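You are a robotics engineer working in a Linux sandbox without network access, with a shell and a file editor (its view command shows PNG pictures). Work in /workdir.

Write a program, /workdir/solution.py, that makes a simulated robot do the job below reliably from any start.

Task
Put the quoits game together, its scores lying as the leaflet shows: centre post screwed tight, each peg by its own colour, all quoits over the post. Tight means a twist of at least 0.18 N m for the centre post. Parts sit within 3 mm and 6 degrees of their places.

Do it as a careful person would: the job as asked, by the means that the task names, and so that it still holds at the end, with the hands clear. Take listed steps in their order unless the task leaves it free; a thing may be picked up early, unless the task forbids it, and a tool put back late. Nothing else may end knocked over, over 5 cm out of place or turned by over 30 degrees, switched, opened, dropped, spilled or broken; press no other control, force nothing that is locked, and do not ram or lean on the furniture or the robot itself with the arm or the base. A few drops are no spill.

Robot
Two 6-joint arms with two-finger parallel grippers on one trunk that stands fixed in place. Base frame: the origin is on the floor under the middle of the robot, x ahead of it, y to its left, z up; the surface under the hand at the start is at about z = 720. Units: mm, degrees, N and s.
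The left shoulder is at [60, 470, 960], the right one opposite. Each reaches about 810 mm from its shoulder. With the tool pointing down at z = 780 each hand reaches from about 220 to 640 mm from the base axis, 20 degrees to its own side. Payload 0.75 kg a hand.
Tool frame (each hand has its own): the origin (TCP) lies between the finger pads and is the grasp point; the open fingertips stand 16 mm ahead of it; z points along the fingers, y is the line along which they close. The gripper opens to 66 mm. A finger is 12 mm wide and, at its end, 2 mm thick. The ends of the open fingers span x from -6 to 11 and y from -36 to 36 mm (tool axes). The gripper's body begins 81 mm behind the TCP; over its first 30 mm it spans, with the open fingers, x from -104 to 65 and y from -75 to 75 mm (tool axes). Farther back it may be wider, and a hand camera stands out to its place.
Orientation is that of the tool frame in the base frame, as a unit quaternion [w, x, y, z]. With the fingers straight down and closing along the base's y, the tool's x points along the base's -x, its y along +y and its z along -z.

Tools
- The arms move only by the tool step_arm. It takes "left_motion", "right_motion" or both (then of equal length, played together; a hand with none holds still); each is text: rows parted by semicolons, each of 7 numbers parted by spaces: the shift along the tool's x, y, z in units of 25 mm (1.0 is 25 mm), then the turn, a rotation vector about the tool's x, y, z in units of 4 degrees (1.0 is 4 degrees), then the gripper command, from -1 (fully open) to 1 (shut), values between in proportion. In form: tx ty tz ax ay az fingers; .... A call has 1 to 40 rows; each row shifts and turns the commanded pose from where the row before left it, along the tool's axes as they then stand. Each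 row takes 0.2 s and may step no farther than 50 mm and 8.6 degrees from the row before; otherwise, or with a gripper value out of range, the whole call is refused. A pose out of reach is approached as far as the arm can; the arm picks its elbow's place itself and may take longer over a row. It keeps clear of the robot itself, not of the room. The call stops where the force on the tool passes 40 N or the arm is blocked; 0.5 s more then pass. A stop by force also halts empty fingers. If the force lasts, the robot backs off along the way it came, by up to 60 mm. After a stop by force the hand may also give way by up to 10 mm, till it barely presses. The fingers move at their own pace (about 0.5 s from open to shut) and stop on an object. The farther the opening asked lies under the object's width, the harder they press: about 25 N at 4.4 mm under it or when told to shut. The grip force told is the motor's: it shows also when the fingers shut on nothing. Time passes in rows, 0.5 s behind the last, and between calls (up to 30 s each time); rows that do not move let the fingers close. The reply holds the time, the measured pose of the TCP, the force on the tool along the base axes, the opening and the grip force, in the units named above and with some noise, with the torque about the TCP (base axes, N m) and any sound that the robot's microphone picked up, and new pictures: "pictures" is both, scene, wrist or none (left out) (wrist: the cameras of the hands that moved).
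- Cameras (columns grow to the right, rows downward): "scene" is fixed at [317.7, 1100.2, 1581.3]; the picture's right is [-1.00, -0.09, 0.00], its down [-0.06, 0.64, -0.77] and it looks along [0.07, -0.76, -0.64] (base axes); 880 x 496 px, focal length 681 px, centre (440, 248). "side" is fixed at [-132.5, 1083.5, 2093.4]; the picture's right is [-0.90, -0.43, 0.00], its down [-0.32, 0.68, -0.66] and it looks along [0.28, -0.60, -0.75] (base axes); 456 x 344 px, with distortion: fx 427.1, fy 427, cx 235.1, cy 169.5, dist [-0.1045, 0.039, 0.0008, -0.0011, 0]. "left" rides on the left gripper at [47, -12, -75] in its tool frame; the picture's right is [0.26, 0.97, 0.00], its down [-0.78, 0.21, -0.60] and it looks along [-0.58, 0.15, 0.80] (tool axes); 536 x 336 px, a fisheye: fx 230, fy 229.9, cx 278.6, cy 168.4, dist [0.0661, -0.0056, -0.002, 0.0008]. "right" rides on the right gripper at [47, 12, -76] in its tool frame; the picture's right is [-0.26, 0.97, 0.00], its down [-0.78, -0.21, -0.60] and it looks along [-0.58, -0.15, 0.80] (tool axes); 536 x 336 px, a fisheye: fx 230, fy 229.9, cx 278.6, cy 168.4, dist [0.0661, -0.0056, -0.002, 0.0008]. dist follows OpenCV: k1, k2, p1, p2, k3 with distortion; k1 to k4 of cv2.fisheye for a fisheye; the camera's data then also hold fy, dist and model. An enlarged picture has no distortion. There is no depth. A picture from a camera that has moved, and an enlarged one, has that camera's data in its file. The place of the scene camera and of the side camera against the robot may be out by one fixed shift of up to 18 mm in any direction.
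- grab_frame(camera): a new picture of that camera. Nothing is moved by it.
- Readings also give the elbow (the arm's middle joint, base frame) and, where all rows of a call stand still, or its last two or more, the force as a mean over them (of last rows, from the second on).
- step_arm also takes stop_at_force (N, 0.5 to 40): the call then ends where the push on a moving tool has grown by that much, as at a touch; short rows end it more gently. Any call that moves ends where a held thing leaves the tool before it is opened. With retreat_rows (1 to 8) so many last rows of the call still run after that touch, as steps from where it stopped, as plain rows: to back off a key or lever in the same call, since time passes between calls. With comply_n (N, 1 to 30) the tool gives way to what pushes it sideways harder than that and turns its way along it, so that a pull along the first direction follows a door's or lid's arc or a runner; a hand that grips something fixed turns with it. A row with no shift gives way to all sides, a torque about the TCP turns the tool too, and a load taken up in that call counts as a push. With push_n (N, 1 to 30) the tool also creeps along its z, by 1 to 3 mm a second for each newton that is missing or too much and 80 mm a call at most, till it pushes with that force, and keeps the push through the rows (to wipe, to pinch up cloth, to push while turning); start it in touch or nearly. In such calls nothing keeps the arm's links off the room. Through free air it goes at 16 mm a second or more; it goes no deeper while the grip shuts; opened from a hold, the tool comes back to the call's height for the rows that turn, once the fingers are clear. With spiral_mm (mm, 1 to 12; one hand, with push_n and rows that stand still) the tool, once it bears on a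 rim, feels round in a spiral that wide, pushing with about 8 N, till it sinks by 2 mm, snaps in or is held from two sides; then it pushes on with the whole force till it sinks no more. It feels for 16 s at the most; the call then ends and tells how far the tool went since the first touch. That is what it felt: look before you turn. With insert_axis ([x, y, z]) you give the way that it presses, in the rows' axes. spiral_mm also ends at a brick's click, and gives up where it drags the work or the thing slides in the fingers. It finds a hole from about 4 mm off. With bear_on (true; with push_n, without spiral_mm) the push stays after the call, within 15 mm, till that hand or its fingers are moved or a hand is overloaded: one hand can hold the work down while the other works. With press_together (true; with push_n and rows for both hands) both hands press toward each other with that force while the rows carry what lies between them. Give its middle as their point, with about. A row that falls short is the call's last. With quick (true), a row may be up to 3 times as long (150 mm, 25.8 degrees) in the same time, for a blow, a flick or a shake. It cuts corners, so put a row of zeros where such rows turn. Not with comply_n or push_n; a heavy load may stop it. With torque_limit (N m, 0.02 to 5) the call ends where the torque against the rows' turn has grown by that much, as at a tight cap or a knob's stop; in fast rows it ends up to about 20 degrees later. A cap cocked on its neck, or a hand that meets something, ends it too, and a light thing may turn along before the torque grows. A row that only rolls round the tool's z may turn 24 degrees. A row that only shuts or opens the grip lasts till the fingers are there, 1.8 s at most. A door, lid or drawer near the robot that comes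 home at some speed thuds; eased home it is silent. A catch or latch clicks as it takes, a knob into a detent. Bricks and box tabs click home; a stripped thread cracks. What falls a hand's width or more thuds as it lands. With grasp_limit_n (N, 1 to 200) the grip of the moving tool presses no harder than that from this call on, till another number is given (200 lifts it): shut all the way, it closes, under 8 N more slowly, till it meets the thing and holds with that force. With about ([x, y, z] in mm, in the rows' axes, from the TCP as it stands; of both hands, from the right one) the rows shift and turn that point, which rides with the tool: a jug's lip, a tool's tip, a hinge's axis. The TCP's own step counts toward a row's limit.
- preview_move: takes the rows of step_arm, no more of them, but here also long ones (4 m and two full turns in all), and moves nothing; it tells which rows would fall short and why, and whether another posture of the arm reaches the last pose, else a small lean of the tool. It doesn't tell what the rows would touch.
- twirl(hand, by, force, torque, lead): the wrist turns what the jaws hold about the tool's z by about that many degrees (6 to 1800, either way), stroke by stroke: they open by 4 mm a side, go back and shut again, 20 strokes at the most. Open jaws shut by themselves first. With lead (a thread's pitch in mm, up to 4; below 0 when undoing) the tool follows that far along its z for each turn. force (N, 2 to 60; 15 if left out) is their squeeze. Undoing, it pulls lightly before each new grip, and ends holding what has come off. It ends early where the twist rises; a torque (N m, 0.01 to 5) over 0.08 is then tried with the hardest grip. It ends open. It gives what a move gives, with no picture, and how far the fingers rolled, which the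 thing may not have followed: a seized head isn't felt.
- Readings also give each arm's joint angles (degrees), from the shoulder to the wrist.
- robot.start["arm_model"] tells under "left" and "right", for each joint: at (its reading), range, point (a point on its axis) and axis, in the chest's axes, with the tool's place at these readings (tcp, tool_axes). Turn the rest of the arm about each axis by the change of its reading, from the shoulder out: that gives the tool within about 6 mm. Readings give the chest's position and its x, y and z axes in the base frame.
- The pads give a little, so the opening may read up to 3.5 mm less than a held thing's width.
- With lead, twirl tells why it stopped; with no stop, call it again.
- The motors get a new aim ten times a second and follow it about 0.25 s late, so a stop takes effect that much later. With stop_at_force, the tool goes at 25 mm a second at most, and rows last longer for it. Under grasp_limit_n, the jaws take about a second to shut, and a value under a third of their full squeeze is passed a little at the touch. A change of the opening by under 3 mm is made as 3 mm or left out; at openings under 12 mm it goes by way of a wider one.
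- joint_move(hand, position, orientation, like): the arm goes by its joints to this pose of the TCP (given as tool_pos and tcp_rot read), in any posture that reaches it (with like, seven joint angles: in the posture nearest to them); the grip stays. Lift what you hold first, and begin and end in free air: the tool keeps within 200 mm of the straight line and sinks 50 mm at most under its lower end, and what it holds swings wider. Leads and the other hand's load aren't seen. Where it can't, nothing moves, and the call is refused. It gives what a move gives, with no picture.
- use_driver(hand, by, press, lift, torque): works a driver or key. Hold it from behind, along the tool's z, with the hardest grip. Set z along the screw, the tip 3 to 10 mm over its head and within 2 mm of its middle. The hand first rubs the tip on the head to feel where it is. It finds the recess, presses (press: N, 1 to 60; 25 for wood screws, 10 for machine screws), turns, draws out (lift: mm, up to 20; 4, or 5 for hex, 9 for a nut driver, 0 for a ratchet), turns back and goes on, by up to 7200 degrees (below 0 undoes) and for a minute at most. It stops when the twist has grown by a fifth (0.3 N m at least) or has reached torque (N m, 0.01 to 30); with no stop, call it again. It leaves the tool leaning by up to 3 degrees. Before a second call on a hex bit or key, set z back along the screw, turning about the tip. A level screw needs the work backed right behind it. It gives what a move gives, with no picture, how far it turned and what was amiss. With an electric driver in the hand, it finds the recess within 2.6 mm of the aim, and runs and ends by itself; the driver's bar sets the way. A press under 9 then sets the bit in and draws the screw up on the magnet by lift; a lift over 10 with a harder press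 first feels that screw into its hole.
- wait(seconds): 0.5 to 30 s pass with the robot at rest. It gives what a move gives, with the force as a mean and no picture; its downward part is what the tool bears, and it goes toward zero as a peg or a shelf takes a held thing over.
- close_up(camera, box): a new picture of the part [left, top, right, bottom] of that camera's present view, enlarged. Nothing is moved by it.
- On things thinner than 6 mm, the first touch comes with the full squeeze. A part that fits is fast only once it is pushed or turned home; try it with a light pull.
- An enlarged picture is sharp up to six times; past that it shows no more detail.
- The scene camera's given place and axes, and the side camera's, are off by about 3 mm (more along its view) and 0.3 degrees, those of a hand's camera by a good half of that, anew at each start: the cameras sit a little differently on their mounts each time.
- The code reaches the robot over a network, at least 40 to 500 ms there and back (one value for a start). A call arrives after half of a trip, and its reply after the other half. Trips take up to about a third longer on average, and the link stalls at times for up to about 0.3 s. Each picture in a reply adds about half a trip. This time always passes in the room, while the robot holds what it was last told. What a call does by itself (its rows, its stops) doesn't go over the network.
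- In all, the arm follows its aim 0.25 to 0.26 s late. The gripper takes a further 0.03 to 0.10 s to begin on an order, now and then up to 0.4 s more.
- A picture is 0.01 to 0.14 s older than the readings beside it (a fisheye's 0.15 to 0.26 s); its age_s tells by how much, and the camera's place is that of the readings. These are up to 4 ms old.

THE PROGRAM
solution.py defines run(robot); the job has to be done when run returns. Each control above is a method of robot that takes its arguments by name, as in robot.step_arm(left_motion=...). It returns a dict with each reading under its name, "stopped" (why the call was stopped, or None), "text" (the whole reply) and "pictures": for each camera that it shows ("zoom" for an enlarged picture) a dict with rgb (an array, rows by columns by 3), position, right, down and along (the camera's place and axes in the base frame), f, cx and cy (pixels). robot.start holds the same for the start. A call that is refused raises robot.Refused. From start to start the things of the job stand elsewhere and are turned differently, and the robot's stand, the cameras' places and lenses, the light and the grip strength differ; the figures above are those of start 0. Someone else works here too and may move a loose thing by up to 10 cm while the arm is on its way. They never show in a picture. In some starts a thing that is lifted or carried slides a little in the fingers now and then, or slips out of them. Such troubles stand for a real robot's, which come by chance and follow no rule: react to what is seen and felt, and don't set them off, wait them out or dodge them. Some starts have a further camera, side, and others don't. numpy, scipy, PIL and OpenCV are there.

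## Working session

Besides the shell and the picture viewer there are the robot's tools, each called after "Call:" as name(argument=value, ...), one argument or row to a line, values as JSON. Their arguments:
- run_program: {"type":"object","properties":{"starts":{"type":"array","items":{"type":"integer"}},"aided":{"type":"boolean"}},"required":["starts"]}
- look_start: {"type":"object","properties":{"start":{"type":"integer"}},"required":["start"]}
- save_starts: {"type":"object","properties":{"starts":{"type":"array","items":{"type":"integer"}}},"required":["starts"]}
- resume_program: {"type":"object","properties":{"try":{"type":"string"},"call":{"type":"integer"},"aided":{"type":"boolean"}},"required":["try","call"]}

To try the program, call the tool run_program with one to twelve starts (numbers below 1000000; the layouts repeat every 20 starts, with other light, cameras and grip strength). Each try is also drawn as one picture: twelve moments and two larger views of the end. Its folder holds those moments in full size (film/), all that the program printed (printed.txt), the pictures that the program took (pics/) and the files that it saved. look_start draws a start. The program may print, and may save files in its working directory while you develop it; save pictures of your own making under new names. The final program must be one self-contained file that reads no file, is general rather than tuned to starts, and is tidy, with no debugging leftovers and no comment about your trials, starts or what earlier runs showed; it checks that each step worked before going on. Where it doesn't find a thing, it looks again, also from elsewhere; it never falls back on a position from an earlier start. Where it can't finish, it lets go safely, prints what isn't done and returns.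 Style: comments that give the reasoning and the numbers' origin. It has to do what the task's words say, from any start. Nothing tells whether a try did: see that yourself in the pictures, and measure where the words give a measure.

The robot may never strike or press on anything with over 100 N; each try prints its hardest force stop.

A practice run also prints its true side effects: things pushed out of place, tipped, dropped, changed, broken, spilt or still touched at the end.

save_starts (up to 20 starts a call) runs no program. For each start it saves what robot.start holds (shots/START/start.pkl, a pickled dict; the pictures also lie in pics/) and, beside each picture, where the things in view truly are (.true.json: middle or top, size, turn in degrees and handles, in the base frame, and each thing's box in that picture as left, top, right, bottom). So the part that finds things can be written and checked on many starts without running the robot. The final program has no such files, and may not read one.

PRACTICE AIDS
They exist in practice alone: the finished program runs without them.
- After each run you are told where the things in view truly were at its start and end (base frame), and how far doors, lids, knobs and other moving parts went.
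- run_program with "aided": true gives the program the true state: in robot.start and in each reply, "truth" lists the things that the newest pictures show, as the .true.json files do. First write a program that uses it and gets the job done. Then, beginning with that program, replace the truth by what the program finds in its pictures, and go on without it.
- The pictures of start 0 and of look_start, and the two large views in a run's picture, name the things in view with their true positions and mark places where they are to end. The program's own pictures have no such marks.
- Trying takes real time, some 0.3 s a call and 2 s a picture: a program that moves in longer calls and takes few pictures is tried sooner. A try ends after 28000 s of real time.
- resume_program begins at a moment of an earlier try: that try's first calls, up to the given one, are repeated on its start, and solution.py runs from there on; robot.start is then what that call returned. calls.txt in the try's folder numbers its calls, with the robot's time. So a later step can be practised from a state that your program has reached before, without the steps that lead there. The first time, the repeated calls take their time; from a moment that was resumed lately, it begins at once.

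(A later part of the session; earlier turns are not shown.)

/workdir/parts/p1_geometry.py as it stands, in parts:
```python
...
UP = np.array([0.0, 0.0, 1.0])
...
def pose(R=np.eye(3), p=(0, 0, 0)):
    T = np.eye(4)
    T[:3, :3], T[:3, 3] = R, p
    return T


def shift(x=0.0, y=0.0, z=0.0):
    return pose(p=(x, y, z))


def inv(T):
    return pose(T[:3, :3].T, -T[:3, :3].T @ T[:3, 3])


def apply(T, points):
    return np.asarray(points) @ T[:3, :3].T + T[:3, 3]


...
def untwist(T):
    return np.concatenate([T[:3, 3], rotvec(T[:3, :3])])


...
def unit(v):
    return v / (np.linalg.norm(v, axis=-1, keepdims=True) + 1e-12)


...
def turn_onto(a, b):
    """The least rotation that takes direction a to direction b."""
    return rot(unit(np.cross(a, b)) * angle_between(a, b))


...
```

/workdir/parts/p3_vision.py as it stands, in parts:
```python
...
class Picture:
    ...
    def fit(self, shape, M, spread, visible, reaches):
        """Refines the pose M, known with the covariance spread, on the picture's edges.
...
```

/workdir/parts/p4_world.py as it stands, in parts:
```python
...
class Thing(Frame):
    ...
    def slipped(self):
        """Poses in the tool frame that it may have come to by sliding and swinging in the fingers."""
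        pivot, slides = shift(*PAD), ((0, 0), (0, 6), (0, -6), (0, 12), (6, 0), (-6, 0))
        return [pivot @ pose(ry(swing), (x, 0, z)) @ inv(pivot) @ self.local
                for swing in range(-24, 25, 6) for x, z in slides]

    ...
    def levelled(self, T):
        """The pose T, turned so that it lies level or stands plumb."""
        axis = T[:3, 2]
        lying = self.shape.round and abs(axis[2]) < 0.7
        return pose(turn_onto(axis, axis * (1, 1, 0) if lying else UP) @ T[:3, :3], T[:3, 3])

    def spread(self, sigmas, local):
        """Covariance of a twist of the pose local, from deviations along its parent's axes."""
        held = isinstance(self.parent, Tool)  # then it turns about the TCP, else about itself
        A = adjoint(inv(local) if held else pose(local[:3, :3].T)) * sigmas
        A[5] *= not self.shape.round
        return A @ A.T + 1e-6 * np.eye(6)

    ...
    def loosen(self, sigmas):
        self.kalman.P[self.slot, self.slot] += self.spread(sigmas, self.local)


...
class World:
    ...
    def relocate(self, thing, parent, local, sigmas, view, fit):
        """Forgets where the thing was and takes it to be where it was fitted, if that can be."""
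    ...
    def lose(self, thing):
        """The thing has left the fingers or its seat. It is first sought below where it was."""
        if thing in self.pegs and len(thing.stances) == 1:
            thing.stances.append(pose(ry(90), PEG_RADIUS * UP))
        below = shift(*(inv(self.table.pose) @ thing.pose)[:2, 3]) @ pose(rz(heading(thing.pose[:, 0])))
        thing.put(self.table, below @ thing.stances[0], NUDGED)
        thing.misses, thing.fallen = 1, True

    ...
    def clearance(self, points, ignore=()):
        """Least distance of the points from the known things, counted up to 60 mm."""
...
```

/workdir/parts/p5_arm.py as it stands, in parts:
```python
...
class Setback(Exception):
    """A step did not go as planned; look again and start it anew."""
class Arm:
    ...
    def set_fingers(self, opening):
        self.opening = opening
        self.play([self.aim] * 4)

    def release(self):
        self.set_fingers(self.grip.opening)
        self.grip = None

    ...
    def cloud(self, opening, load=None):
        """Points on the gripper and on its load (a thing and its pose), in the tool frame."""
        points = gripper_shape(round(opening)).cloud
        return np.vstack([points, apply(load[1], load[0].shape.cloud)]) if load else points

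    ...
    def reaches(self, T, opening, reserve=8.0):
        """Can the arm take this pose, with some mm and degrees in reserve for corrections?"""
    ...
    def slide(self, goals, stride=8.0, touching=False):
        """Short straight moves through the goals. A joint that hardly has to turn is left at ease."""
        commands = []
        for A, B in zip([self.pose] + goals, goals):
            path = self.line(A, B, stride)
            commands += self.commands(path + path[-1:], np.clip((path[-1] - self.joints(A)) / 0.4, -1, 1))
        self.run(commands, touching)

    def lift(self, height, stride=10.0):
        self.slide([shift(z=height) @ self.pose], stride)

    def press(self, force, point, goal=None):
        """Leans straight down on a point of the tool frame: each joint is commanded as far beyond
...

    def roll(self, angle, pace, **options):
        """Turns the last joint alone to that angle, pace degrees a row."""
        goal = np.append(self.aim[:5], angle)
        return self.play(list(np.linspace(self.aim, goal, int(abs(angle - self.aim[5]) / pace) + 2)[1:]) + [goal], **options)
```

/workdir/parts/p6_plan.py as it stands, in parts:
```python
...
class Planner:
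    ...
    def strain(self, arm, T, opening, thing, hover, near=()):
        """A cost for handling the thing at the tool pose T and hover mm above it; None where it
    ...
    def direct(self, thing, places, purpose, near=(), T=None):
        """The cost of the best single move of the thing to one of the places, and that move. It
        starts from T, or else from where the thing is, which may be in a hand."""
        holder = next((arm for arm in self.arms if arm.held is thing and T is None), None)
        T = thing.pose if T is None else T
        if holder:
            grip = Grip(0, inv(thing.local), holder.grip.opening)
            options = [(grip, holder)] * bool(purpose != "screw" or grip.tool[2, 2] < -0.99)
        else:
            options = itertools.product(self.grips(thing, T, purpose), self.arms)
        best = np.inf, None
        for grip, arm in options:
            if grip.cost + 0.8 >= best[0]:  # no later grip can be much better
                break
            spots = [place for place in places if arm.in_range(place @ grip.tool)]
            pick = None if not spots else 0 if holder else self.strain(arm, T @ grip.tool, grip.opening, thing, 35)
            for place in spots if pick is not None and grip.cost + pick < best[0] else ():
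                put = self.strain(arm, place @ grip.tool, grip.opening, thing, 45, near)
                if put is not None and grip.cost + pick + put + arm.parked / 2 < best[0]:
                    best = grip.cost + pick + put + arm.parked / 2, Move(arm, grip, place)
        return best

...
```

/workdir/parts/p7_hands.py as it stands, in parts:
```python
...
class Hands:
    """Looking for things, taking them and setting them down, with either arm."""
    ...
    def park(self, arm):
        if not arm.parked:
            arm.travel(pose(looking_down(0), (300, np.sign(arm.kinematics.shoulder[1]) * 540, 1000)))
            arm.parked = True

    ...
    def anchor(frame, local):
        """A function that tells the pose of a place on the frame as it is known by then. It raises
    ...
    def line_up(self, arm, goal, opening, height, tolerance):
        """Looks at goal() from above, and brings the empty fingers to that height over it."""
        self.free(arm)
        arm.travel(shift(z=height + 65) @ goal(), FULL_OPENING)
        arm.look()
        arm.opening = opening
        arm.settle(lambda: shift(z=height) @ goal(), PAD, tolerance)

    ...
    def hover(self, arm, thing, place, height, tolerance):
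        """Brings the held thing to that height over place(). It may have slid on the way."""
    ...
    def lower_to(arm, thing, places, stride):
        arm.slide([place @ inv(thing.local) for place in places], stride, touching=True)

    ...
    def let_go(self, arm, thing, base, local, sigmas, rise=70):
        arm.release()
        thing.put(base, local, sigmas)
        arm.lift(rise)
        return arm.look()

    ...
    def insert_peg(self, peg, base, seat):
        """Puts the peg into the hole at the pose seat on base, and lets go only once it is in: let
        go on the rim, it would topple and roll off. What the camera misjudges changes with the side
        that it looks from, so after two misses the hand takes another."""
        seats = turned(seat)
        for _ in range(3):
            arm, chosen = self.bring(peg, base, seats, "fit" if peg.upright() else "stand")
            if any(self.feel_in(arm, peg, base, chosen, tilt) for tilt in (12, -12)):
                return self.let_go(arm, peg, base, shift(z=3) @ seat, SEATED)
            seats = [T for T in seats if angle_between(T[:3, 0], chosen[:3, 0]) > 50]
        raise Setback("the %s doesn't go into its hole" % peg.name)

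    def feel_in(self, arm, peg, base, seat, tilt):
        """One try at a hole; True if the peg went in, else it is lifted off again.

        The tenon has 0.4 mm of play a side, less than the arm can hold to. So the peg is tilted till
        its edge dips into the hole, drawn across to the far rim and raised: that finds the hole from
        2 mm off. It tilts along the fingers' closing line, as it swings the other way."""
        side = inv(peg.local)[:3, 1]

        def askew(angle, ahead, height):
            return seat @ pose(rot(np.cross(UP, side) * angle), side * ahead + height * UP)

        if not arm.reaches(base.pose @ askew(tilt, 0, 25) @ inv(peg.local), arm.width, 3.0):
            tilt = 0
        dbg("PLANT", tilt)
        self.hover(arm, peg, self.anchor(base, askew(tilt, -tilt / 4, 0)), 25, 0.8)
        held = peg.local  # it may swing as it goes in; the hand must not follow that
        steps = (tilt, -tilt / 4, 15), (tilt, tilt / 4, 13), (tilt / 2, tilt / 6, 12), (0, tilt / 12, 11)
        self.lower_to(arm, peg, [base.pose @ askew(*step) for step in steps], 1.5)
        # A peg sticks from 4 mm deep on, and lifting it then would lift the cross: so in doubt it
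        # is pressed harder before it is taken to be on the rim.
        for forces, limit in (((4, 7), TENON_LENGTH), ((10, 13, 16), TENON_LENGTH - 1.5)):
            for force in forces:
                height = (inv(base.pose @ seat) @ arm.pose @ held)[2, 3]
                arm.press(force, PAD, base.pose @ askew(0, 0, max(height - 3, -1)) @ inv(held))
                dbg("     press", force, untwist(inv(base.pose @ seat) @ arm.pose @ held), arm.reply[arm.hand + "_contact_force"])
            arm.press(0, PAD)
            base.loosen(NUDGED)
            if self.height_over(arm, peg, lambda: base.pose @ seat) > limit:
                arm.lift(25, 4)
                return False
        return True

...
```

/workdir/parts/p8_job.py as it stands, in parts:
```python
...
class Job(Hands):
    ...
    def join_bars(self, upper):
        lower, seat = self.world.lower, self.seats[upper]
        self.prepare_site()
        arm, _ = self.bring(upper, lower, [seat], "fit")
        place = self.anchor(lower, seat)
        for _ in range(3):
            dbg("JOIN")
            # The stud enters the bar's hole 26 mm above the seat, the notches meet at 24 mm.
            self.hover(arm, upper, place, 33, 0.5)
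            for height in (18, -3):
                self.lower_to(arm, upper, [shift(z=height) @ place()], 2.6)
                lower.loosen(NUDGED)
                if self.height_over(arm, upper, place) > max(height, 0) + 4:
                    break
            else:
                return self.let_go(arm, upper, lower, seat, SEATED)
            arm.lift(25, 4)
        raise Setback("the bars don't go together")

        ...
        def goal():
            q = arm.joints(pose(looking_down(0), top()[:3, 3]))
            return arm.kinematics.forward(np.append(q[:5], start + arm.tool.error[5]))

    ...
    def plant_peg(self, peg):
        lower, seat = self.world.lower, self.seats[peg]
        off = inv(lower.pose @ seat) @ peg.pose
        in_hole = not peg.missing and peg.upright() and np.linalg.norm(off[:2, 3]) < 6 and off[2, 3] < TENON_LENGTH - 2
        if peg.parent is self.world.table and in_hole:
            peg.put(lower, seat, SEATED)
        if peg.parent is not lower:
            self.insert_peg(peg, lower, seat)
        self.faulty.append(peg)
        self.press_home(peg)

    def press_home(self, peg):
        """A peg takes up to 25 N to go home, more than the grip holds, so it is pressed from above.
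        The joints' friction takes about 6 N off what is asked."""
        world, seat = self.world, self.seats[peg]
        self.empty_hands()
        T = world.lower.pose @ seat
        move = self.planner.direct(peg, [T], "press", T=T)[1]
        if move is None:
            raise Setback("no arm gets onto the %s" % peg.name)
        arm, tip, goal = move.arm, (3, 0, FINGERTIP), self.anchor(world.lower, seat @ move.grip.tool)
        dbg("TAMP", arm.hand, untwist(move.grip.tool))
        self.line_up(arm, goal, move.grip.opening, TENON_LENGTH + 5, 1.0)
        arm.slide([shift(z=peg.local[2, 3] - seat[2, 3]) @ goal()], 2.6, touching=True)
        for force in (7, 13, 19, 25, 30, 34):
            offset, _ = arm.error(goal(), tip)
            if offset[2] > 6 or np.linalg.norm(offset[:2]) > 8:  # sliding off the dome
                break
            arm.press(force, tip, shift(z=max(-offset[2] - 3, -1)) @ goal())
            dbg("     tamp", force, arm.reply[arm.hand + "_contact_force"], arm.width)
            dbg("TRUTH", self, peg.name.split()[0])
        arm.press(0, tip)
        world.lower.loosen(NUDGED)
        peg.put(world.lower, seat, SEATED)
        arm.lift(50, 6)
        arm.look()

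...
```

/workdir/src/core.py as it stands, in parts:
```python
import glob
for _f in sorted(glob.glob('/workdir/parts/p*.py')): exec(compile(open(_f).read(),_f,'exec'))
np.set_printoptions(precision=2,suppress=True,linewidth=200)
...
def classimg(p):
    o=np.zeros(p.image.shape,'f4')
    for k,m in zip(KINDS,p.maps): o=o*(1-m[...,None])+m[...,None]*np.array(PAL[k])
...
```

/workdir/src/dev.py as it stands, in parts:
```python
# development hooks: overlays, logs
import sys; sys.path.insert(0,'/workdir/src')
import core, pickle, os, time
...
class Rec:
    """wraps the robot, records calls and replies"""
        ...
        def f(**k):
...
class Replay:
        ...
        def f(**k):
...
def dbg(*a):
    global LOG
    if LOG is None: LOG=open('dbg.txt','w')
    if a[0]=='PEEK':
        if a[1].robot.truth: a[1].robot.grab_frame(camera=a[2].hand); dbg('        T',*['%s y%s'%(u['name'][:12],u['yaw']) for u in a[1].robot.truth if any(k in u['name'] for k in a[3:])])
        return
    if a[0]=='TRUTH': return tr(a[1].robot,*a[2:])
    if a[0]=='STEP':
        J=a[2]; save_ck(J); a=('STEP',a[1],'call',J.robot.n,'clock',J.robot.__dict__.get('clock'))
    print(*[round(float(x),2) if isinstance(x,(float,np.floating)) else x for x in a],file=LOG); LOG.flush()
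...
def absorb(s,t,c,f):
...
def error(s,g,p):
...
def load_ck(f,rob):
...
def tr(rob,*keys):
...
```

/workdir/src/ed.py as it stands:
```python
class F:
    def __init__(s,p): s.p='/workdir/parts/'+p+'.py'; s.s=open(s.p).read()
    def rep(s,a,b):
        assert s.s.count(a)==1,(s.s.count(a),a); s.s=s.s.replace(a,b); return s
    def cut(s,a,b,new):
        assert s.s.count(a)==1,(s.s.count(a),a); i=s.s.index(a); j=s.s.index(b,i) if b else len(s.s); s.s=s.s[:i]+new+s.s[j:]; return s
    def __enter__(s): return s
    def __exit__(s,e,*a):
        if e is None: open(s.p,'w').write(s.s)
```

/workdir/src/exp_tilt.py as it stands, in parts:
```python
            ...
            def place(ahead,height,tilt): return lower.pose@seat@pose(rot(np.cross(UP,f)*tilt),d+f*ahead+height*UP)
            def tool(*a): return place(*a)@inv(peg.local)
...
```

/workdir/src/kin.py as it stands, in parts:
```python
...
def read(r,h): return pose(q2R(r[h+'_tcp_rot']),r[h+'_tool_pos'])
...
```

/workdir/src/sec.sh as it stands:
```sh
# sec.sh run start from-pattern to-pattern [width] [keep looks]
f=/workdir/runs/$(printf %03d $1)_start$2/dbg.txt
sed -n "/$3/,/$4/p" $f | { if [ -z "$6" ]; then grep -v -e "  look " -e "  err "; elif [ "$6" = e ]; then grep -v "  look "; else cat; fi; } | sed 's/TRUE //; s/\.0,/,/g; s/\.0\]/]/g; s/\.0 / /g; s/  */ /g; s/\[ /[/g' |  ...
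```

```bash
cd /workdir; cat > /tmp/e.py <<'E'
import sys; sys.path.insert(0,'/workdir/src')
from ed import F
with F('p5_arm') as f:
    f.rep('''    def roll(self, angle''','''    def push_down(self, forces, point, goal):
        """Presses a point of the tool frame down toward where the goal has it, with these forces in
        turn. The joints' friction lets it stray sideways, which cocks a peg; the aim makes up for that."""
        lead, offset = np.zeros(2), self.error(goal, point)[0]
        for force in forces:
            self.press(force, point, shift(*lead, max(-offset[2] - 3, -1)) @ goal)
            offset = self.error(goal, point)[0]
            dbg("     push", force, offset, self.reply[self.hand + "_contact_force"], self.width)
            dbg("PEGS", self)
            lead = np.clip(lead + 0.6 * offset[:2], -4, 4)
            if offset[2] > 6:  # it has slid off
                break
        self.press(0, point)

    def roll(self, angle''')
with F('p6_plan') as f:
    f.rep('''                put = self.strain(arm, place @ grip.tool, grip.opening, thing, 45, near)
                if put is not None and grip.cost + pick + put + arm.parked / 2 < best[0]:
                    best = grip.cost + pick + put + arm.parked / 2, Move(arm, grip, place)
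''','''                tool = place @ grip.tool
                put = self.strain(arm, tool, grip.opening, thing, 45, near)
                if put is None:
                    continue
                if thing in self.world.pegs and purpose != "press":
                    # A peg is drawn into its hole along the closing line and has to centre itself
                    # across it; the arm is stiff toward its shoulder and gives way sideways.
                    put += 2 * (tool[:3, 1] @ unit(np.cross(UP, tool[:3, 3] - arm.kinematics.shoulder))) ** 2
                if grip.cost + pick + put + arm.parked / 2 < best[0]:
                    best = grip.cost + pick + put + arm.parked / 2, Move(arm, grip, place)
''')
with F('p7_hands') as f:
    f.rep('''                return self.let_go(arm, peg, base, shift(z=3) @ seat, SEATED)
''','''                return self.leave_peg(arm, peg, base, seat)
''')
    f.rep('''    def feel_in(self''','''    def leave_peg(self, arm, peg, base, seat):
        """Lets go of a peg in its hole, where it stays as high and as askew as it is."""
        off = inv(base.pose @ seat) @ peg.pose
        self.let_go(arm, peg, base, seat @ pose(turn_onto(UP, off[:3, 2]), off[2, 3] * UP), SEATED)

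    def feel_in(self''')
    f.rep('''        if not arm.reaches(base.pose @ askew(tilt, 0, 25) @ inv(peg.local), arm.width, 3.0):
            tilt = 0
''','''        tilt = next((angle for angle in (tilt, -tilt)
                     if arm.reaches(base.pose @ askew(angle, 0, 25) @ inv(peg.local), arm.width, 5.0)), 0)
''')
    f.cut('''        for forces, limit in (((4, 7)''','''            base.loosen(NUDGED)''','''        for forces, limit in (((4, 7), TENON_LENGTH), ((10, 13, 16, 16, 10), TENON_LENGTH - 1.5)):
            arm.push_down(forces, PAD, base.pose @ seat @ inv(held))
''')
with F('p8_job') as f:
    f.rep('''        if peg.parent is self.world.table and in_hole:
            peg.put(lower, seat, SEATED)
''','''        if in_hole and peg.parent is not lower:  # left there by a setback; it must not be pulled out
            for arm in self.arms:
                if arm.held is peg:
                    self.leave_peg(arm, peg, lower, seat)
            peg.put(lower, seat, SEATED)
''')
    f.cut('''        dbg("TAMP"''','''        world.lower.loosen(NUDGED)
        peg.put(world''','''
        def on_top():
            return shift(*apply(peg.pose, PEG_LENGTH * UP) - apply(world.lower.pose @ seat, PEG_LENGTH * UP)) @ goal()

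        dbg("TAMP", arm.hand, untwist(move.grip.tool))
        self.line_up(arm, on_top, move.grip.opening, TENON_LENGTH, 1.0)
        dbg("   top", untwist(inv(seat) @ peg.local), peg.misses)
        arm.slide([on_top()], 2.6, touching=True)
        arm.press(8, tip, shift(z=-3) @ on_top())
        arm.push_down((13, 19, 25, 30, 34, 34, 25), tip, goal())  # which also draws a cocked peg upright
''')
    f.rep('''        place = self.anchor(lower, seat)
        for _ in range(3):
            dbg("JOIN")
            # The stud enters the bar's hole 26 mm above the seat, the notches meet at 24 mm.
            self.hover(arm, upper, place, 33, 0.5)
            for height in (18, -3):
                self.lower_to(arm, upper, [shift(z=height) @ place()], 2.6)
''','''        place = aim = self.anchor(lower, seat)
        for _ in range(3):
            dbg("JOIN")
            # The stud enters the bar's hole 26 mm above the seat, the notches meet at 24 mm.
            self.hover(arm, upper, aim, 33, 0.5)
            for height, target in ((18, aim), (-3, place)):
                self.lower_to(arm, upper, [shift(z=height) @ target()], 2.6)
''')
    f.rep('''            arm.lift(25, 4)
        raise Setback("the bars''','''            missed = (inv(place()) @ upper.pose)[:2, 3]
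            aim = self.anchor(lower, seat @ shift(*np.clip(-0.4 * missed, -1, 1)))
            arm.lift(25, 4)
        raise Setback("the bars''')
E
python3 /tmp/e.py; grep -n "def shift" -A3 parts/p1_geometry.py; grep -n "def turn_onto" -A6 parts/p1_geometry.py
python3 - <<'E'
s=open('/workdir/src/dev.py').read()
a=s.index("    if a[0]=='PEEK':"); b=s.index("    if a[0]=='TRUTH'")
s=s[:a]+'''    if a[0]=='PEGS':
        P=[u for u in a[1].robot.truth or () if 'peg' in u['name'] and np.linalg.norm((u['centre']-a[1].pose[:3,3])[:2])<25]
        for u in P: dbg('      TRUE',u['name'],u['centre'],'yaw',u['yaw'],'tilt',u['tilt'])
        return
'''+s[b:]
open('/workdir/src/dev.py','w').write(s)
E
cat > src/sol_res.py <<'E'
import os; os.environ["OMP_NUM_THREADS"]=os.environ["OPENBLAS_NUM_THREADS"]="1"
import sys; sys.path.insert(0,"/workdir/src")
from dev import *
cv2.setNumThreads(1)
def run(robot):
    rob=Rec(robot); J=load_ck('/workdir/runs/CK',rob)
    BODY
    dbg('END',rob.n,rob.clock)
E
sed 's#CK#028_start21/ck_480.pkl#; s#BODY#J.plant_pegs()#' src/sol_res.py > solution.py; sed -n '478,483p' runs/028_start21/calls.txt | cut -c1-100
```

```text
49:def shift(x=0.0, y=0.0, z=0.0):
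50-    return pose(p=(x, y, z))
51-
52-
95:def turn_onto(a, b):
96-    """The least rotation that takes direction a to direction b."""
97-    return rot(unit(np.cross(a, b)) * angle_between(a, b))
98-
99-
100-def looking_down(yaw, lean=0.0, cant=0.0):
101-    """Tool axes with the fingers down and the hand camera looking toward yaw. The fingers lean
478 997.3 s grab_frame
479 1002.5 s step_arm
480 1002.7 s grab_frame
481 1008.3 s step_arm
482 1009.2 s step_arm
483 1014.7 s step_arm
```

Call:
resume_program(
  try="028_start21",
  call=480,
  aided=true,
)

```text
start 21: the program ran to its end; ended at 1201 s after 85 calls; force stops 0; side effects: none; picture: runs/029_start21/film.png
truly, at the start (base frame, mm): lower cross bar middle [373.0, 15.0, 739.0], turned -63.0 degrees; upper cross bar middle [534.0, -21.0, 732.0], turned -87.0 degrees; red quoit peg middle [462.0, 355.0, 772.0], turned -87.0 degrees; blue quoit peg middle [457.0, 459.0, 772.0], turned -87.0 degrees; green quoit peg middle [465.0, 303.0, 772.0], turned -87.0 degrees; yellow quoit peg middle [460.0, 407.0, 772.0], turned -87.0 degrees; rope quoit middle [354.0, -358.0, 727.0], turned -113.0 degrees; rope quoit middle [478.0, -234.0, 727.0], turned 104.0 degrees; rope quoit middle [656.0, -194.0, 727.0], turned 22.0 degrees; centre post middle [299.0, 205.0, 733.0], turned -168.0 degrees; leaflet middle [721.0, 145.0, 853.0], turned -86.0 degrees
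truly, at the end (base frame, mm): lower cross bar middle [369.0, 66.0, 739.0], turned -49.0 degrees; upper cross bar middle [369.0, 66.0, 732.0], turned 42.0 degrees; red quoit peg middle [291.0, 155.0, 770.0], turned -53.0 degrees; blue quoit peg middle [446.0, -23.0, 770.0], turned -64.0 degrees; green quoit peg middle [456.0, 146.0, 770.0], turned -170.0 degrees; yellow quoit peg middle [281.0, -12.0, 770.0], turned -141.0 degrees; rope quoit middle [354.0, -358.0, 727.0], turned -113.0 degrees; rope quoit middle [478.0, -234.0, 727.0], turned 104.0 degrees; rope quoit middle [656.0, -194.0, 727.0], turned 22.0 degrees; centre post middle [369.0, 66.0, 795.0], turned -88.0 degrees; leaflet middle [721.0, 145.0, 853.0], turned -86.0 degrees
```

```bash
cd /workdir; sh src/sec.sh 29 21 "STEP" "END" 110 l | grep -v -e "red " -e "green " -e "yellow " -e "centre" -e upper -e " err"
```

```text
STEP blue peg call 0 clock 0
TAMP right [-0.18 2.63 102.71 -126.41 117.86 11.06]
 look 004r low:166/0.96 upp:48/1.00 red:63/1.00 blu:60/0.55! cen:95/0.99 q1:43/0.93 q2:93/0.98
 look 006r low:179/0.71 upp:59/1.00 blu:78/0.53! cen:110/1.00 q2:93/0.95
 look 008r low:186/0.71 upp:58/1.00 blu:69/0.51! cen:110/1.00 q2:96/0.94
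 top [0.14 0.15 3.83 3.71 -1.84 0. ] 3
 push 13 [1.77 10.17 11.91] [-5.7, -9.9, 7.8] 5.3
 blue quoit peg [443, -18, 779] yaw -61 tilt 10
 look 014r low:156/0.92 upp:64/1.00 blu:74/0.72 cen:107/1.00 q1:40/0.97 q2:100/0.95
seated blue peg [0.6 1.21 3.17 3.09 -7.45 0. ] 0
 look 017r low:161/0.97 upp:35/0.94 red:64/1.00 blu:56/0.93 gre:42/1.00 cen:94/0.99 q1:92/0.98 q2:75/0.77
 look 019r low:132/0.97 upp:112/0.95 red:39/1.00 blu:64/0.94GATE! gre:56/1.00 cen:94/1.00
 look 022l low:216/0.89 upp:36/0.95 red:66/1.00 blu:66/0.91 gre:27/1.00 cen:102/0.99 q2:81/0.99
 look 024l low:191/0.98 upp:75/0.86 red:63/1.00 blu:59/1.00GATE! yel:54/0.89 cen:89/0.97 q1:86/0.92 q2:61/0.92
INSPECT blue peg [0.46 -0.61 3.01 -4.93 -5.65 0. ] True 1
 blue quoit peg [442, -18, 779] yaw -61 tilt 10 [735, 823]
STEP blue peg call 24 clock 1059.7
TAMP right [-0.19 2.63 102.71 -126.46 117.81 11.06]
 look 027r low:97/0.63 upp:71/0.96 red:31/0.97 blu:57/0.82GATE! cen:75/0.97 q2:97/0.98
 look 029r low:153/0.67 upp:59/1.00 blu:82/0.93GATE! cen:115/0.99 q2:94/0.96
 look 032r low:169/0.68 upp:55/1.00 blu:83/0.89GATE! cen:111/0.99 q2:93/0.96
 look 034r low:172/0.67 upp:54/1.00 blu:83/0.88GATE! cen:109/1.00 q2:95/0.99
 top [0.41 -0.57 2.99 -4.92 -5.63 0. ] 5
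 push 13 [0.93 -2.36 -8.8 ] [6, 6.2, 14.3] 4.2
 blue quoit peg [442, -22, 779] yaw -62 tilt 7
 push 19 [0.41 2.23 -8.59] [0.6, -1.4, 17.7] 3.9
 blue quoit peg [442, -25, 778] yaw -63 tilt 7
 push 25 [-0.21 4.25 -8.02] [-5, -7.3, 23.1] 3.9
 blue quoit peg [443, -25, 778] yaw -63 tilt 7
 push 30 [-0.96 4.98 -7.23] [-4.2, -9.1, 27.4] 3.9
 blue quoit peg [443, -26, 777] yaw -64 tilt 7
 push 34 [-1.74 4.55 -6.54] [-2.1, -6.8, 30.6] 3.9
 blue quoit peg [443, -26, 776] yaw -64 tilt 7
 push 34 [-2.19 3.99 -6.05] [4.2, 0.1, 30.6] 3.6
 blue quoit peg [443, -25, 776] yaw -64 tilt 6
 push 25 [-3.43 3.08 -3.5 ] [8, 4.8, 24.7] 3.9
 blue quoit peg [444, -25, 773] yaw -63 tilt 5
 look 046r low:145/0.92 upp:82/0.97 blu:61/0.98 cen:111/0.97 q1:32/1.00 q2:97/0.97
seated blue peg [0.24 0.37 -0.47 3.3 0.03 0. ] 0
 look 049r low:157/0.99 upp:36/0.94 red:65/1.00 blu:65/1.00 gre:47/1.00 cen:96/0.97 q1:92/0.92 q2:79/0.90
 look 051r low:139/0.96 upp:113/0.95 red:41/1.00 blu:55/1.00 gre:57/1.00 cen:95/1.00
 look 054l low:185/1.00 upp:56/0.88 red:67/1.00 blu:65/1.00 gre:25/0.88 cen:101/1.00 q2:84/0.96
 look 056l low:194/0.99 upp:80/0.85 red:65/1.00 blu:59/1.00 yel:56/0.84 cen:90/0.88 q1:87/0.92 q2:58/0.97
INSPECT blue peg [0.1 0.33 2.86 4.33 -0. -0. ] True 0
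 blue quoit peg [444, -25, 773] yaw -63 tilt 5 [729, 816]
STEP blue peg call 56 clock 1133.5
TAMP right [-0.19 2.63 102.71 -126.51 117.76 11.07]
 look 059r low:130/0.95 upp:51/1.00 red:49/1.00 blu:51/1.00 cen:92/1.00 q1:36/0.94 q2:94/1.00
 look 061r low:144/0.94 upp:59/1.00 blu:77/1.00 cen:108/1.00 q2:96/0.94
 look 063r low:152/0.92 upp:59/1.00 blu:73/1.00 cen:111/1.00 q2:95/0.96
 top [0.22 0.33 2.68 4.24 -0.12 -0. ] 0
 push 13 [3.81 2.47 -0.81] [-3.8, -5.2, 13.6] 5.6
 blue quoit peg [445, -24, 770] yaw -64 tilt 3
 push 19 [1.31 0.34 -0.52] [-3.5, -6, 19.5] 5.6
 blue quoit peg [446, -23, 770] yaw -64 tilt 0
 push 25 [0.95 0.19 -0.56] [-1.9, -4.4, 23.2] 5.6
 blue quoit peg [446, -23, 770] yaw -64 tilt 0
 push 30 [1.29 0.72 -0.57] [-1.3, -4.1, 26.6] 5.6
 blue quoit peg [446, -23, 770] yaw -64 tilt 1
 push 34 [1.91 1.49 -0.64] [-5, -7.5, 29.9] 5.6
 blue quoit peg [446, -24, 770] yaw -64 tilt 1
 push 34 [1.1 0.49 -0.46] [-6, -8.8, 29.9] 5.6
 blue quoit peg [446, -23, 770] yaw -64 tilt 0
 push 25 [0.9 0.43 -0.45] [-4.9, -7.6, 24.4] 5.6
 blue quoit peg [446, -23, 770] yaw -64 tilt 0
 look 075r low:164/0.94 upp:74/0.98 red:29/1.00 blu:71/1.00 cen:107/0.98 q1:33/1.00 q2:96/0.97
seated blue peg [0.27 0.02 -1.19 -0.17 -0.17 -0. ] 0
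 look 078r low:167/0.95 upp:43/0.95 red:69/1.00 blu:56/1.00 gre:45/1.00 cen:96/0.97 q1:94/0.97
 look 080r low:134/0.96 upp:116/0.95 red:30/1.00 blu:62/1.00 gre:57/0.96 cen:95/1.00
 look 083l low:185/1.00 upp:38/0.97 red:66/1.00 blu:64/1.00 cen:98/0.99
 look 085l low:194/0.99 upp:74/0.83 red:62/1.00 blu:60/1.00 yel:53/0.89 cen:85/0.92 q1:88/0.92 q2:61/0.92
INSPECT blue peg [0.13 -0.24 0.57 0.15 -0.15 -0. ] True 0
 blue quoit peg [446, -23, 770] yaw -64 tilt 0 [727, 813]
END 85 1200.5
```

```bash
cd /workdir; sed -n 175,407p parts/p4_world.py
```

```text
        return A @ A.T + 1e-6 * np.eye(6)

    def put(self, parent, local, sigmas):
        self.parent, self.nominal, self.misses = parent, local, 0
        self.kalman.x[self.slot] = 0
        self.kalman.carry(self.slot, 0)
        self.loosen(sigmas)

    def loosen(self, sigmas):
        self.kalman.P[self.slot, self.slot] += self.spread(sigmas, self.local)


class View:
    """A picture, the frame of the camera that took it, and the things that may hide others."""

    def __init__(self, picture, camera, things):
        self.picture, self.camera, self.things = picture, camera, things

    def visibility(self, thing, M):
        """A test for points of a thing that is at about M: in the open, and hidden by no other?"""
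        T, eye = self.camera.pose @ M, self.camera.pose[:3, 3]
        others = []
        for other in self.things:
            if other.known and other is not thing and not other.misses:
                # What is mounted on the thing goes wherever the thing is tried.
                place = T @ inv(thing.pose) @ other.pose if thing in other.lineage() else other.pose
                others.append((inv(place), other))

        def visible(points, pixels):
            shown = sample(self.picture.clear, pixels) > 0.9
            ends = apply(T, points)
            for back, other in others:
                # An edge is not hidden by what it rests on, but wood doesn't show before wood.
                beyond, shape = 150 if thing.wooden and other.wooden else -5, other.shape
                start, stop = apply(back, eye), apply(back, ends + beyond * unit(ends - eye))
                near = np.linalg.norm(np.cross(unit(stop - start), shape.middle - start), axis=1) < shape.size + 2
                rows = np.flatnonzero(shown & near)
                for planes in shape.solids if len(rows) else ():
                    shown[rows] &= ~blocked(start, stop[rows], planes, 1.2)
            return shown
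        return visible

    def reach(self, thing, M, spread):
        """Pixels by which spread lets the thing's edges stray (3 sigma)."""
        stray = np.sqrt(np.trace(spread[:3, :3]) + np.trace(spread[3:, 3:]) * np.radians(thing.shape.size) ** 2)
        return 2 + 3 * stray * self.picture.focal[0] / np.linalg.norm(apply(M, thing.shape.middle))

    def fit(self, thing, M, spread):
        reaches = [r for r in (12, 7, 4) if r < 1.4 * self.reach(thing, M, spread)] + [2.5, 2]
        return self.picture.fit(thing.shape, M, spread, self.visibility(thing, M), reaches)


class World:
    def __init__(self):
        self.kalman = kalman = Filter()
        self.table = Frame(kalman, None, shift(z=TABLE_HEIGHT), (0, 0, 2, 0.05, 0.05, 0))
        flat = [np.eye(4)]
        self.lower = Thing(kalman, "lower bar", bar_shape(True, ("red", "blue")), flat)
        self.upper = Thing(kalman, "upper bar", bar_shape(False, ("yellow", "green")), flat)
        self.post = Thing(kalman, "centre post", post_shape(), [pose(ry(90), POST_RADIUS * UP)])
        self.pegs = [Thing(kalman, c + " peg", peg_shape(c), [shift(z=RACK_FLOOR)]) for c in COLOURS]
        self.quoits = [Thing(kalman, "quoit %d" % n, ring_shape(), [shift(z=ROPE_RADIUS)]) for n in (1, 2, 3)]
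        self.rack = Thing(kalman, "rack", rack_shape(), flat)
        self.leaflet = Thing(kalman, "leaflet", leaflet_shape(), flat)
        self.kit = [self.lower, self.upper, *self.pegs, self.post, *self.quoits]
        self.things = self.kit + [self.rack, self.leaflet]

    def absorb(self, frame, camera, fit):
        """Updates the filter with a fitted pose of the frame."""
        strength, axes = np.linalg.eigh(fit.H)
        root, axes = np.sqrt(strength[strength > 1e-4]), axes[:, strength > 1e-4]
        L = root[:, None] * axes.T

        def measure():
            M, J = frame.seen_from(camera)
            return L @ untwist(inv(fit.pose) @ M) + axes.T @ fit.g / root, L @ J
        return self.kalman.update(measure, np.eye(len(L)) + (L * np.square(PICTURE_FLOOR)) @ L.T)

    def track(self, thing, view):
        """Refines a thing that is where it should be. True if so, False if it plainly isn't there,
        None if the picture doesn't show enough of that place."""
        M, J = thing.seen_from(view.camera)
        sight = apply(thing.pose, thing.shape.middle) - view.camera.pose[:3, 3]
        if np.linalg.norm(sight) > 150 and unit(sight)[2] > -0.45:  # far off and seen edge-on
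            return None
        spread = J @ self.kalman.P @ J.T + np.diag(np.square(NUDGED)) / 25
        vague = thing.parent is self.table and view.reach(thing, M, spread) > 14
        fit = view.fit(thing, M, spread)
        if fit.in_view < 24:
            return None
        if fit.quality < 0.92 and isinstance(thing.parent, Tool):
            fits = [view.fit(thing, M @ inv(thing.local) @ rival, spread + thing.spread(IN_HAND, rival))
                    for rival in thing.slipped()]
            best = max([fit] + [other for other in fits if other.in_view > 0.6 * fit.in_view], key=lambda f: f.quality)
            if best.quality > max(FOUND, fit.quality + 0.06):
                local = thing.local @ inv(M) @ best.pose
                return self.relocate(thing, thing.parent, local, 2 * np.array(IN_HAND), view, best)
        if fit.quality > (FOUND if vague else CONFIRMED) and self.absorb(thing, view.camera, fit):
            return True
        return False if fit.in_view > 45 or (fit.in_view > 30 and fit.quality < 0.45) else None

    def relocate(self, thing, parent, local, sigmas, view, fit):
        """Forgets where the thing was and takes it to be where it was fitted, if that can be."""
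        before = thing.parent, thing.nominal, thing.misses, self.kalman.x.copy(), self.kalman.P.copy()
        thing.put(parent, local, sigmas)
        if self.absorb(thing, view.camera, fit):
            return True
        thing.parent, thing.nominal, thing.misses, self.kalman.x, self.kalman.P = before
        return False

    def guesses(self, thing, view):
        """Resting poses, in the table's frame, that put the thing on patches of its colours."""
        picture, eye = view.picture, inv(self.table.pose) @ view.camera.pose
        grid = np.array(list(itertools.product((-6, 0, 6), (-6, 0, 6), (0,))))
        scored = []
        for (kind, mark), stance in itertools.product(thing.shape.marks, thing.stances):
            upright = thing.shape.round and stance[2, 2] > 0.9
            moves = np.vstack([grid, 2 * grid, grid / 2]) if upright else grid
            for ray in picture.blobs(kind)[:12 if upright else 4] @ eye[:3, :3].T:
                if ray[2] > -0.4:  # flatter than 24 degrees: too far off for a fit
                    continue
                spot = eye[:3, 3] + ray * (apply(stance, mark)[2] - eye[2, 3]) / ray[2]
                around = spot + [rz(angle)[:, 0] * 65 for angle in range(0, 360, 15)]
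                table, paper = (sample(picture.maps[KINDS.index(k)], picture.project(apply(inv(eye), around))).sum()
                                for k in ("table", "paper"))
                if paper > 2 * table:  # a drawing on the leaflet
                    continue
                tries, gap = [], np.clip(np.linalg.norm(spot - eye[:3, 3]) / 65, 4, 6)  # 3.5 px
                for yaw in [0] if upright else range(0, 360, 12 if thing.shape.round else 4):
                    T = pose(rz(yaw)) @ stance
                    T[:3, 3] += spot - apply(T, mark)
                    scores = picture.agreement(thing.shape, inv(eye) @ T, moves @ eye[:3, :3], gap)
                    tries.append((scores.max(), shift(*moves[scores.argmax()]) @ T))
                scored.append(max(tries, key=lambda pair: pair[0]))
        return [T for score, T in sorted(scored, key=lambda pair: -pair[0]) if score > 0.3][:5]

    def search(self, thing, view):
        """Seeks a thing anywhere on the table in this picture, and moves it there if found."""
        table, J = self.table.seen_from(view.camera)
        twins = [t for t in self.quoits if thing in self.quoits and t is not thing and t.known and not t.misses]
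        found = []
        for local in self.guesses(thing, view):
            lying = thing.shape.round and local[2, 2] < 0.5  # then either end may be the dome
            for option in [local] + [thing.reversed(local)] * bool(lying):
                A = adjoint(inv(option)) @ J
                spread = A @ self.kalman.P @ A.T + thing.spread(np.minimum(thing.whereabouts, (4, 4, 6, 6, 6, 4)), option)
                fit = view.fit(thing, table @ option, spread)
                T = view.camera.pose @ fit.pose
                if (fit.in_view > 30 and fit.quality > FOUND and self.within_reach(T)
                        and all(distance(T, t.pose) > RING_RADIUS for t in twins)):
                    as_before = lying and thing.known and T[:3, 2] @ thing.pose[:3, 2] > 0.9
                    found.append(((fit.quality + 0.2 * as_before) * min(fit.in_view, 80), fit, option))
        if not found:
            return False
        _, fit, local = max(found, key=lambda entry: entry[0])
        if thing.known and not thing.shape.round and self.absorb(thing, view.camera, fit):
            return True  # it was the camera's place that was off
        return self.relocate(thing, self.table, local, thing.whereabouts, view, fit)

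    def tell_ends(self, pin, view):
        """Turns a lying pin end for end if it fits better so. Only a close view from above tells:
        seen aslant, the flat end looks as round as the dome."""
        M, J = pin.seen_from(view.camera)
        other = pin.reversed(pin.local)
        flip = inv(pin.local) @ other
        spread, A = J @ self.kalman.P @ J.T + pin.spread(NUDGED, pin.local), adjoint(inv(flip))
        same, turned_round = view.fit(pin, M, spread), view.fit(pin, M @ flip, A @ spread @ A.T)
        dbg("ENDS", same.in_view, same.quality, turned_round.in_view, turned_round.quality)
        if turned_round.quality > max(same.quality, FOUND):
            self.relocate(pin, self.table, other, pin.whereabouts, view, turned_round)

    def lose(self, thing):
        """The thing has left the fingers or its seat. It is first sought below where it was."""
        if thing in self.pegs and len(thing.stances) == 1:
            thing.stances.append(pose(ry(90), PEG_RADIUS * UP))
        below = shift(*(inv(self.table.pose) @ thing.pose)[:2, 3]) @ pose(rz(heading(thing.pose[:, 0])))
        thing.put(self.table, below @ thing.stances[0], NUDGED)
        thing.misses, thing.fallen = 1, True

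    @staticmethod
    def within_reach(T):
        """Rules out like things on other tables: no arm gets farther out than this."""
        return 120 < T[0, 3] < 900 and abs(T[1, 3]) < 720

    def take_in(self, view):
        """Learns what a picture tells. Large things come first, as they best steady the camera."""
        for thing in self.kit + [self.rack]:
            there = self.track(thing, view) if thing.known else None
            lost = not thing.known or (thing.parent is self.table and (there is False or thing.misses))
            if not there and lost and thing is not self.rack and self.search(thing, view):
                there = True
            if there:
                thing.seen, thing.misses = view, 0
            elif there is False:
                thing.misses += 1
        if self.upper.parent is self.lower and self.lower.seen is not view:  # either bar vouches for the cross
            self.lower.misses = 0 if self.upper.seen is view else max(self.lower.misses, self.upper.misses)
        for one, other in itertools.combinations(self.quoits, 2):
            if one.parent is other.parent is self.table and distance(one.pose, other.pose) < RING_RADIUS:
                other.parent = None  # the same quoit, found twice

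    def fit_rack(self):
        """The rack lies centred under its row of pegs."""
        feet = np.array([peg.local[:3, 3] for peg in self.pegs]) * (1, 1, 0)
        row = np.linalg.svd(feet - feet.mean(0))[2][0]
        self.rack.put(self.table, pose(rz(heading(row)), feet.mean(0)), NUDGED)

    def fit_leaflet(self, views):
        """Finds the leaflet, which faces the robot from behind the kit: first on a coarse grid,
        then on finer ones. views holds pairs of a picture and its camera's pose."""
        best, spans = np.array([640.0, 100.0, 0.0]), np.array([240.0, 420.0, 24.0])
        for step in (12.0, 4.0, 1.5):
            xs, ys, yaws = (np.arange(-span, span + 1e-6, size) + middle for middle, span, size
                            in zip(best, spans, (step, step, step / 3)))
            spots, middle = np.array(list(itertools.product(xs, ys, [0]))), np.array([*best[:2], 0])
            scores = np.array([sum(picture.agreement(self.leaflet.shape, inv(eye) @ self.table.pose @ pose(rz(yaw), middle),
                                                     (spots - middle) @ eye[:3, :3], step + 2) for picture, eye in views)
                               for yaw in yaws])
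            turn, spot = np.unravel_index(scores.argmax(), scores.shape)
            best, spans = np.array([*spots[spot, :2], yaws[turn]]), 1.5 * np.array([step, step, step / 3])
        self.leaflet.put(self.table, pose(rz(best[2]), (*best[:2], 0)), NUDGED)
        return scores.max() / len(views)

    def clearance(self, points, ignore=()):
        """Least distance of the points from the known things, counted up to 60 mm."""
        least = 60.0
        for thing in self.things:
            if thing.known and thing not in ignore:
                near = apply(inv(thing.pose), points)
                near = near[np.linalg.norm(near - thing.shape.middle, axis=1) < thing.shape.size + least]
                for planes in thing.shape.solids if len(near) else ():
                    least = min(least, (near @ planes[:, :3].T + planes[:, 3]).max(1).min())
        return least
```

```bash
cd /workdir; cat > /tmp/e.py <<'E'
import sys; sys.path.insert(0,'/workdir/src')
from ed import F
with F('p4_world') as f:
    f.rep('''    def reversed(self, local):''','''    def cocked(self):
        """Poses on the cross that a peg may have stuck in."""
        plumb = self.levelled(self.local)
        tilts = [np.eye(3)] + [rot(7 * rz(way)[:, 0]) for way in range(0, 360, 60)]
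        return [pose(tilt @ plumb[:3, :3], (*plumb[:2, 3], BAR_HEIGHT - depth)) for tilt in tilts for depth in (15, 8)]

    def reversed(self, local):''')
    f.cut('''        if fit.quality < 0.92 and isinstance''','''        return False if fit.in_view > 45''','''        if fit.quality > CLEAN and self.absorb(thing, view.camera, fit):
            return True
        rivals, sigmas = ((thing.slipped(), IN_HAND) if isinstance(thing.parent, Tool) else
                          (thing.cocked(), SEATED) if thing in self.pegs and thing.parent is self.lower else ([], None))
        fits = [(view.fit(thing, M @ inv(thing.local) @ rival, spread + thing.spread(sigmas, rival)), rival) for rival in rivals]
        needed = CLEAN if fit.quality > CLEAN else max(FOUND, fit.quality + 0.06)
        better = [(other, rival) for other, rival in fits if other.in_view > 0.6 * fit.in_view and other.quality > needed]
        if better:
            best, rival = max(better, key=lambda pair: pair[0].quality)
            return self.relocate(thing, thing.parent, rival, 2 * np.array(sigmas), view, best)
        if fit.quality > (FOUND if vague else CONFIRMED) and self.absorb(thing, view.camera, fit):
            return True
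''')
    f.rep('''# Share of its edges that must fit to confirm a thing where it is expected, and to find it
# elsewhere. A wrong match (a peg on a label, a bar slid along itself) gets up to three quarters.
CONFIRMED, FOUND = 0.6, 0.82''','''# Share of its edges that must fit to confirm a thing where it is expected, to find it elsewhere,
# and to leave no doubt. A wrong match (a peg on a label, a bar slid along itself) gets up to three quarters.
CONFIRMED, FOUND, CLEAN = 0.6, 0.82, 0.92''')
E
python3 /tmp/e.py; cat src/replay.py; sed -n '/def fit(/,/^    def agreement/p' parts/p3_vision.py
```

```text
import sys,os; sys.path.insert(0,'/workdir'); sys.path.insert(0,'/workdir/src')
import dev, solution
f=os.path.abspath(sys.argv[1]); os.makedirs('/tmp/rp',exist_ok=True); os.chdir('/tmp/rp'); os.system('rm -rf ov')
dev.JOINTS=len(sys.argv)>2
rob=dev.Rec(dev.Replay(f+'/log.pkl'))
try: solution.go(rob)
except dev.Replay.End: pass
    def fit(self, shape, M, spread, visible, reaches):
        """Refines the pose M, known with the covariance spread, on the picture's edges.

        Each kind of edge may be displaced as a whole (blur and glare do that). A sample is taken
        to be good to 0.5 px, several times its noise, as neighbours share their errors."""
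        guess, bias, n = M, np.zeros(len(KINDS)), len(KINDS)
        prior = np.zeros((6 + n, 6 + n))
        prior[:6, :6], prior[6:, 6:] = np.linalg.inv(spread), np.eye(n) / 0.35 ** 2
        nudges = [twist(0.01 * e) for e in np.eye(6)]
        for reach in reaches:
            in_view, points, pixels, normal, kinds = self.trace(shape, M, reach, visible)
            if len(points) < 12:
                return Fit(M, None, None, len(in_view), 0.0)
            rough = shape.roughness * self.focal[0] / np.linalg.norm(apply(M, points), axis=1)
            for limit in reach / np.array([2.0, 3.0, 4.0]):
                base, *moved = [((self.project(apply(T, points)) - pixels) * normal).sum(1)
                                for T in [M] + [M @ nudge for nudge in nudges]]
                J = np.column_stack([(m - base) / 0.01 for m in moved] + [np.eye(n)[kinds]])
                miss = base + bias[kinds]
                weight = 1 / (1 + miss ** 2 / (limit ** 2 + rough ** 2)) ** 2 / (0.5 ** 2 + rough ** 2)
                H, g = J.T @ (J * weight[:, None]), J.T @ (weight * miss)
                step = -np.linalg.solve(H + prior, g + prior @ np.concatenate([untwist(inv(guess) @ M), bias]))
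                M, bias = M @ twist(step[:6]), bias + step[6:]
        g = g + H @ step
        mix = H[:6, 6:] @ np.linalg.inv(H[6:, 6:] + prior[6:, 6:])
        # Labels and holes get an equal say: a bar shifted along itself still fits its long edges.
        # Creases show only in some light and get none.
        due, met = np.bincount(in_view, minlength=n), np.bincount(kinds[abs(miss) < 0.9 + rough], minlength=n)
        say = np.minimum(due, 24) * (np.arange(n) != KINDS.index("lighter"))
        return Fit(M, H[:6, :6] - mix @ H[6:, :6], g[:6] - mix @ (g[6:] + prior[6:, 6:] @ bias),
                   len(in_view), say @ (met / np.maximum(due, 1)) / max(say.sum(), 1))

    def blobs(self, kind, least=12):
        """Rays to the middles of the patches of one colour, the largest first."""
        patches = ((self.maps[KINDS.index(kind)] * self.clear) > 0.5).astype(np.uint8)
        patches = cv2.morphologyEx(patches, cv2.MORPH_OPEN, np.ones((3, 3)))
        _, _, stats, middles = cv2.connectedComponentsWithStats(patches)
        order = [i for i in np.argsort(-stats[:, cv2.CC_STAT_AREA]) if i and stats[i, cv2.CC_STAT_AREA] >= least]
        return self.rays(middles[order])
```

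```bash
cd /workdir; cat > src/replay2.py <<'E'
# replay2.py logdir ck n0 code
import sys,os; os.environ["OMP_NUM_THREADS"]="1"; sys.path.insert(0,'/workdir/src')
import dev
from dev import *
f=os.path.abspath(sys.argv[1]); ck=os.path.abspath(sys.argv[2]); os.makedirs('/tmp/rp',exist_ok=True); os.chdir('/tmp/rp'); os.system('rm -rf ov')
R=dev.Replay(f+'/log.pkl'); rob=dev.Rec(R); R.n=rob.n=int(sys.argv[3]); J=load_ck(ck,rob)
try: exec(sys.argv[4])
except dev.Replay.End: pass
E
time python3 src/replay2.py runs/029_start21 runs/028_start21/ck_480.pkl 0 "J.plant_pegs()"; grep -v -e "red " -e "green " -e "yellow " -e "centre" -e upper -e " err" -e push /tmp/rp/dbg.txt | cut -c1-110 | head -30
```

```text
replay ends at 8 step_arm
STEP blue peg call 0 clock 0
TAMP right [  -0.18    2.63  102.71 -126.41  117.86   11.06]
  look 004r low:166/0.96 upp:48/1.00 red:63/1.00 blu:64/0.92 cen:95/0.99 q1:43/0.93 q2:94/0.98
  look 006r low:147/0.92 upp:59/1.00 blu:75/0.89 cen:109/1.00 q2:93/0.96
real	0m1.710s
user	0m1.426s
sys	0m0.116s
```

```bash
cd /workdir; cat > /tmp/e.py <<'E'
import sys; sys.path.insert(0,'/workdir/src')
from ed import F
with F('p7_hands') as f:
    f.rep('''    def recover(self):''','''    def lay_down(self, arm):
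        """The last resort: lowers what is held onto whatever is below it, and lets go there."""
        world, thing = self.world, arm.held
        points = apply(arm.pose, arm.cloud(arm.width, (thing, thing.local)))
        drops = np.arange(0, max(points[:, 2].min() - world.table.pose[2, 3], 1), 2)
        drop = next((d for d in drops if world.clearance(points - d * UP, [thing]) < 2), drops[-1])
        with contextlib.suppress(Setback):
            arm.slide([shift(z=-drop) @ arm.pose], 6, touching=True)
        arm.release()
        world.lose(thing)
        arm.lift(70)

    def recover(self):''')
with F('p8_job') as f:
    f.rep('''            with contextlib.suppress(Setback):
                self.park(arm)
''','''            with contextlib.suppress(Setback):
                if arm.held:
                    self.lay_down(arm)
                self.park(arm)
''')
E
python3 /tmp/e.py
cat > src/sol_drop.py <<'E'
import os; os.environ["OMP_NUM_THREADS"]=os.environ["OPENBLAS_NUM_THREADS"]="1"
import sys; sys.path.insert(0,"/workdir/src")
from dev import *
cv2.setNumThreads(1)
_take=Hands.take; dropped=set()
def take(s,t,m):
    _take(s,t,m)
    if t.name not in dropped and any(k in t.name for k in KEYS):
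        dropped.add(t.name); a=m.arm; o=a.opening; a.set_fingers(a.grip.opening); a.set_fingers(o); a.robot.grab_frame(camera='scene'); dbg('DROPPED',t.name); tr(a.robot,t.name.split()[0]); raise Setback('test drop')
Hands.take=take
def run(robot):
    rob=Rec(robot); J=load_ck('/workdir/runs/CK',rob)
    BODY
    dbg('END',rob.n,rob.clock)
E
sed 's#CK#028_start22/ck_210.pkl#; s#BODY#J.plant_pegs(); J.finish()#; s#KEYS#["peg"]#' src/sol_drop.py > solution.py
```

```text
(no output)
```

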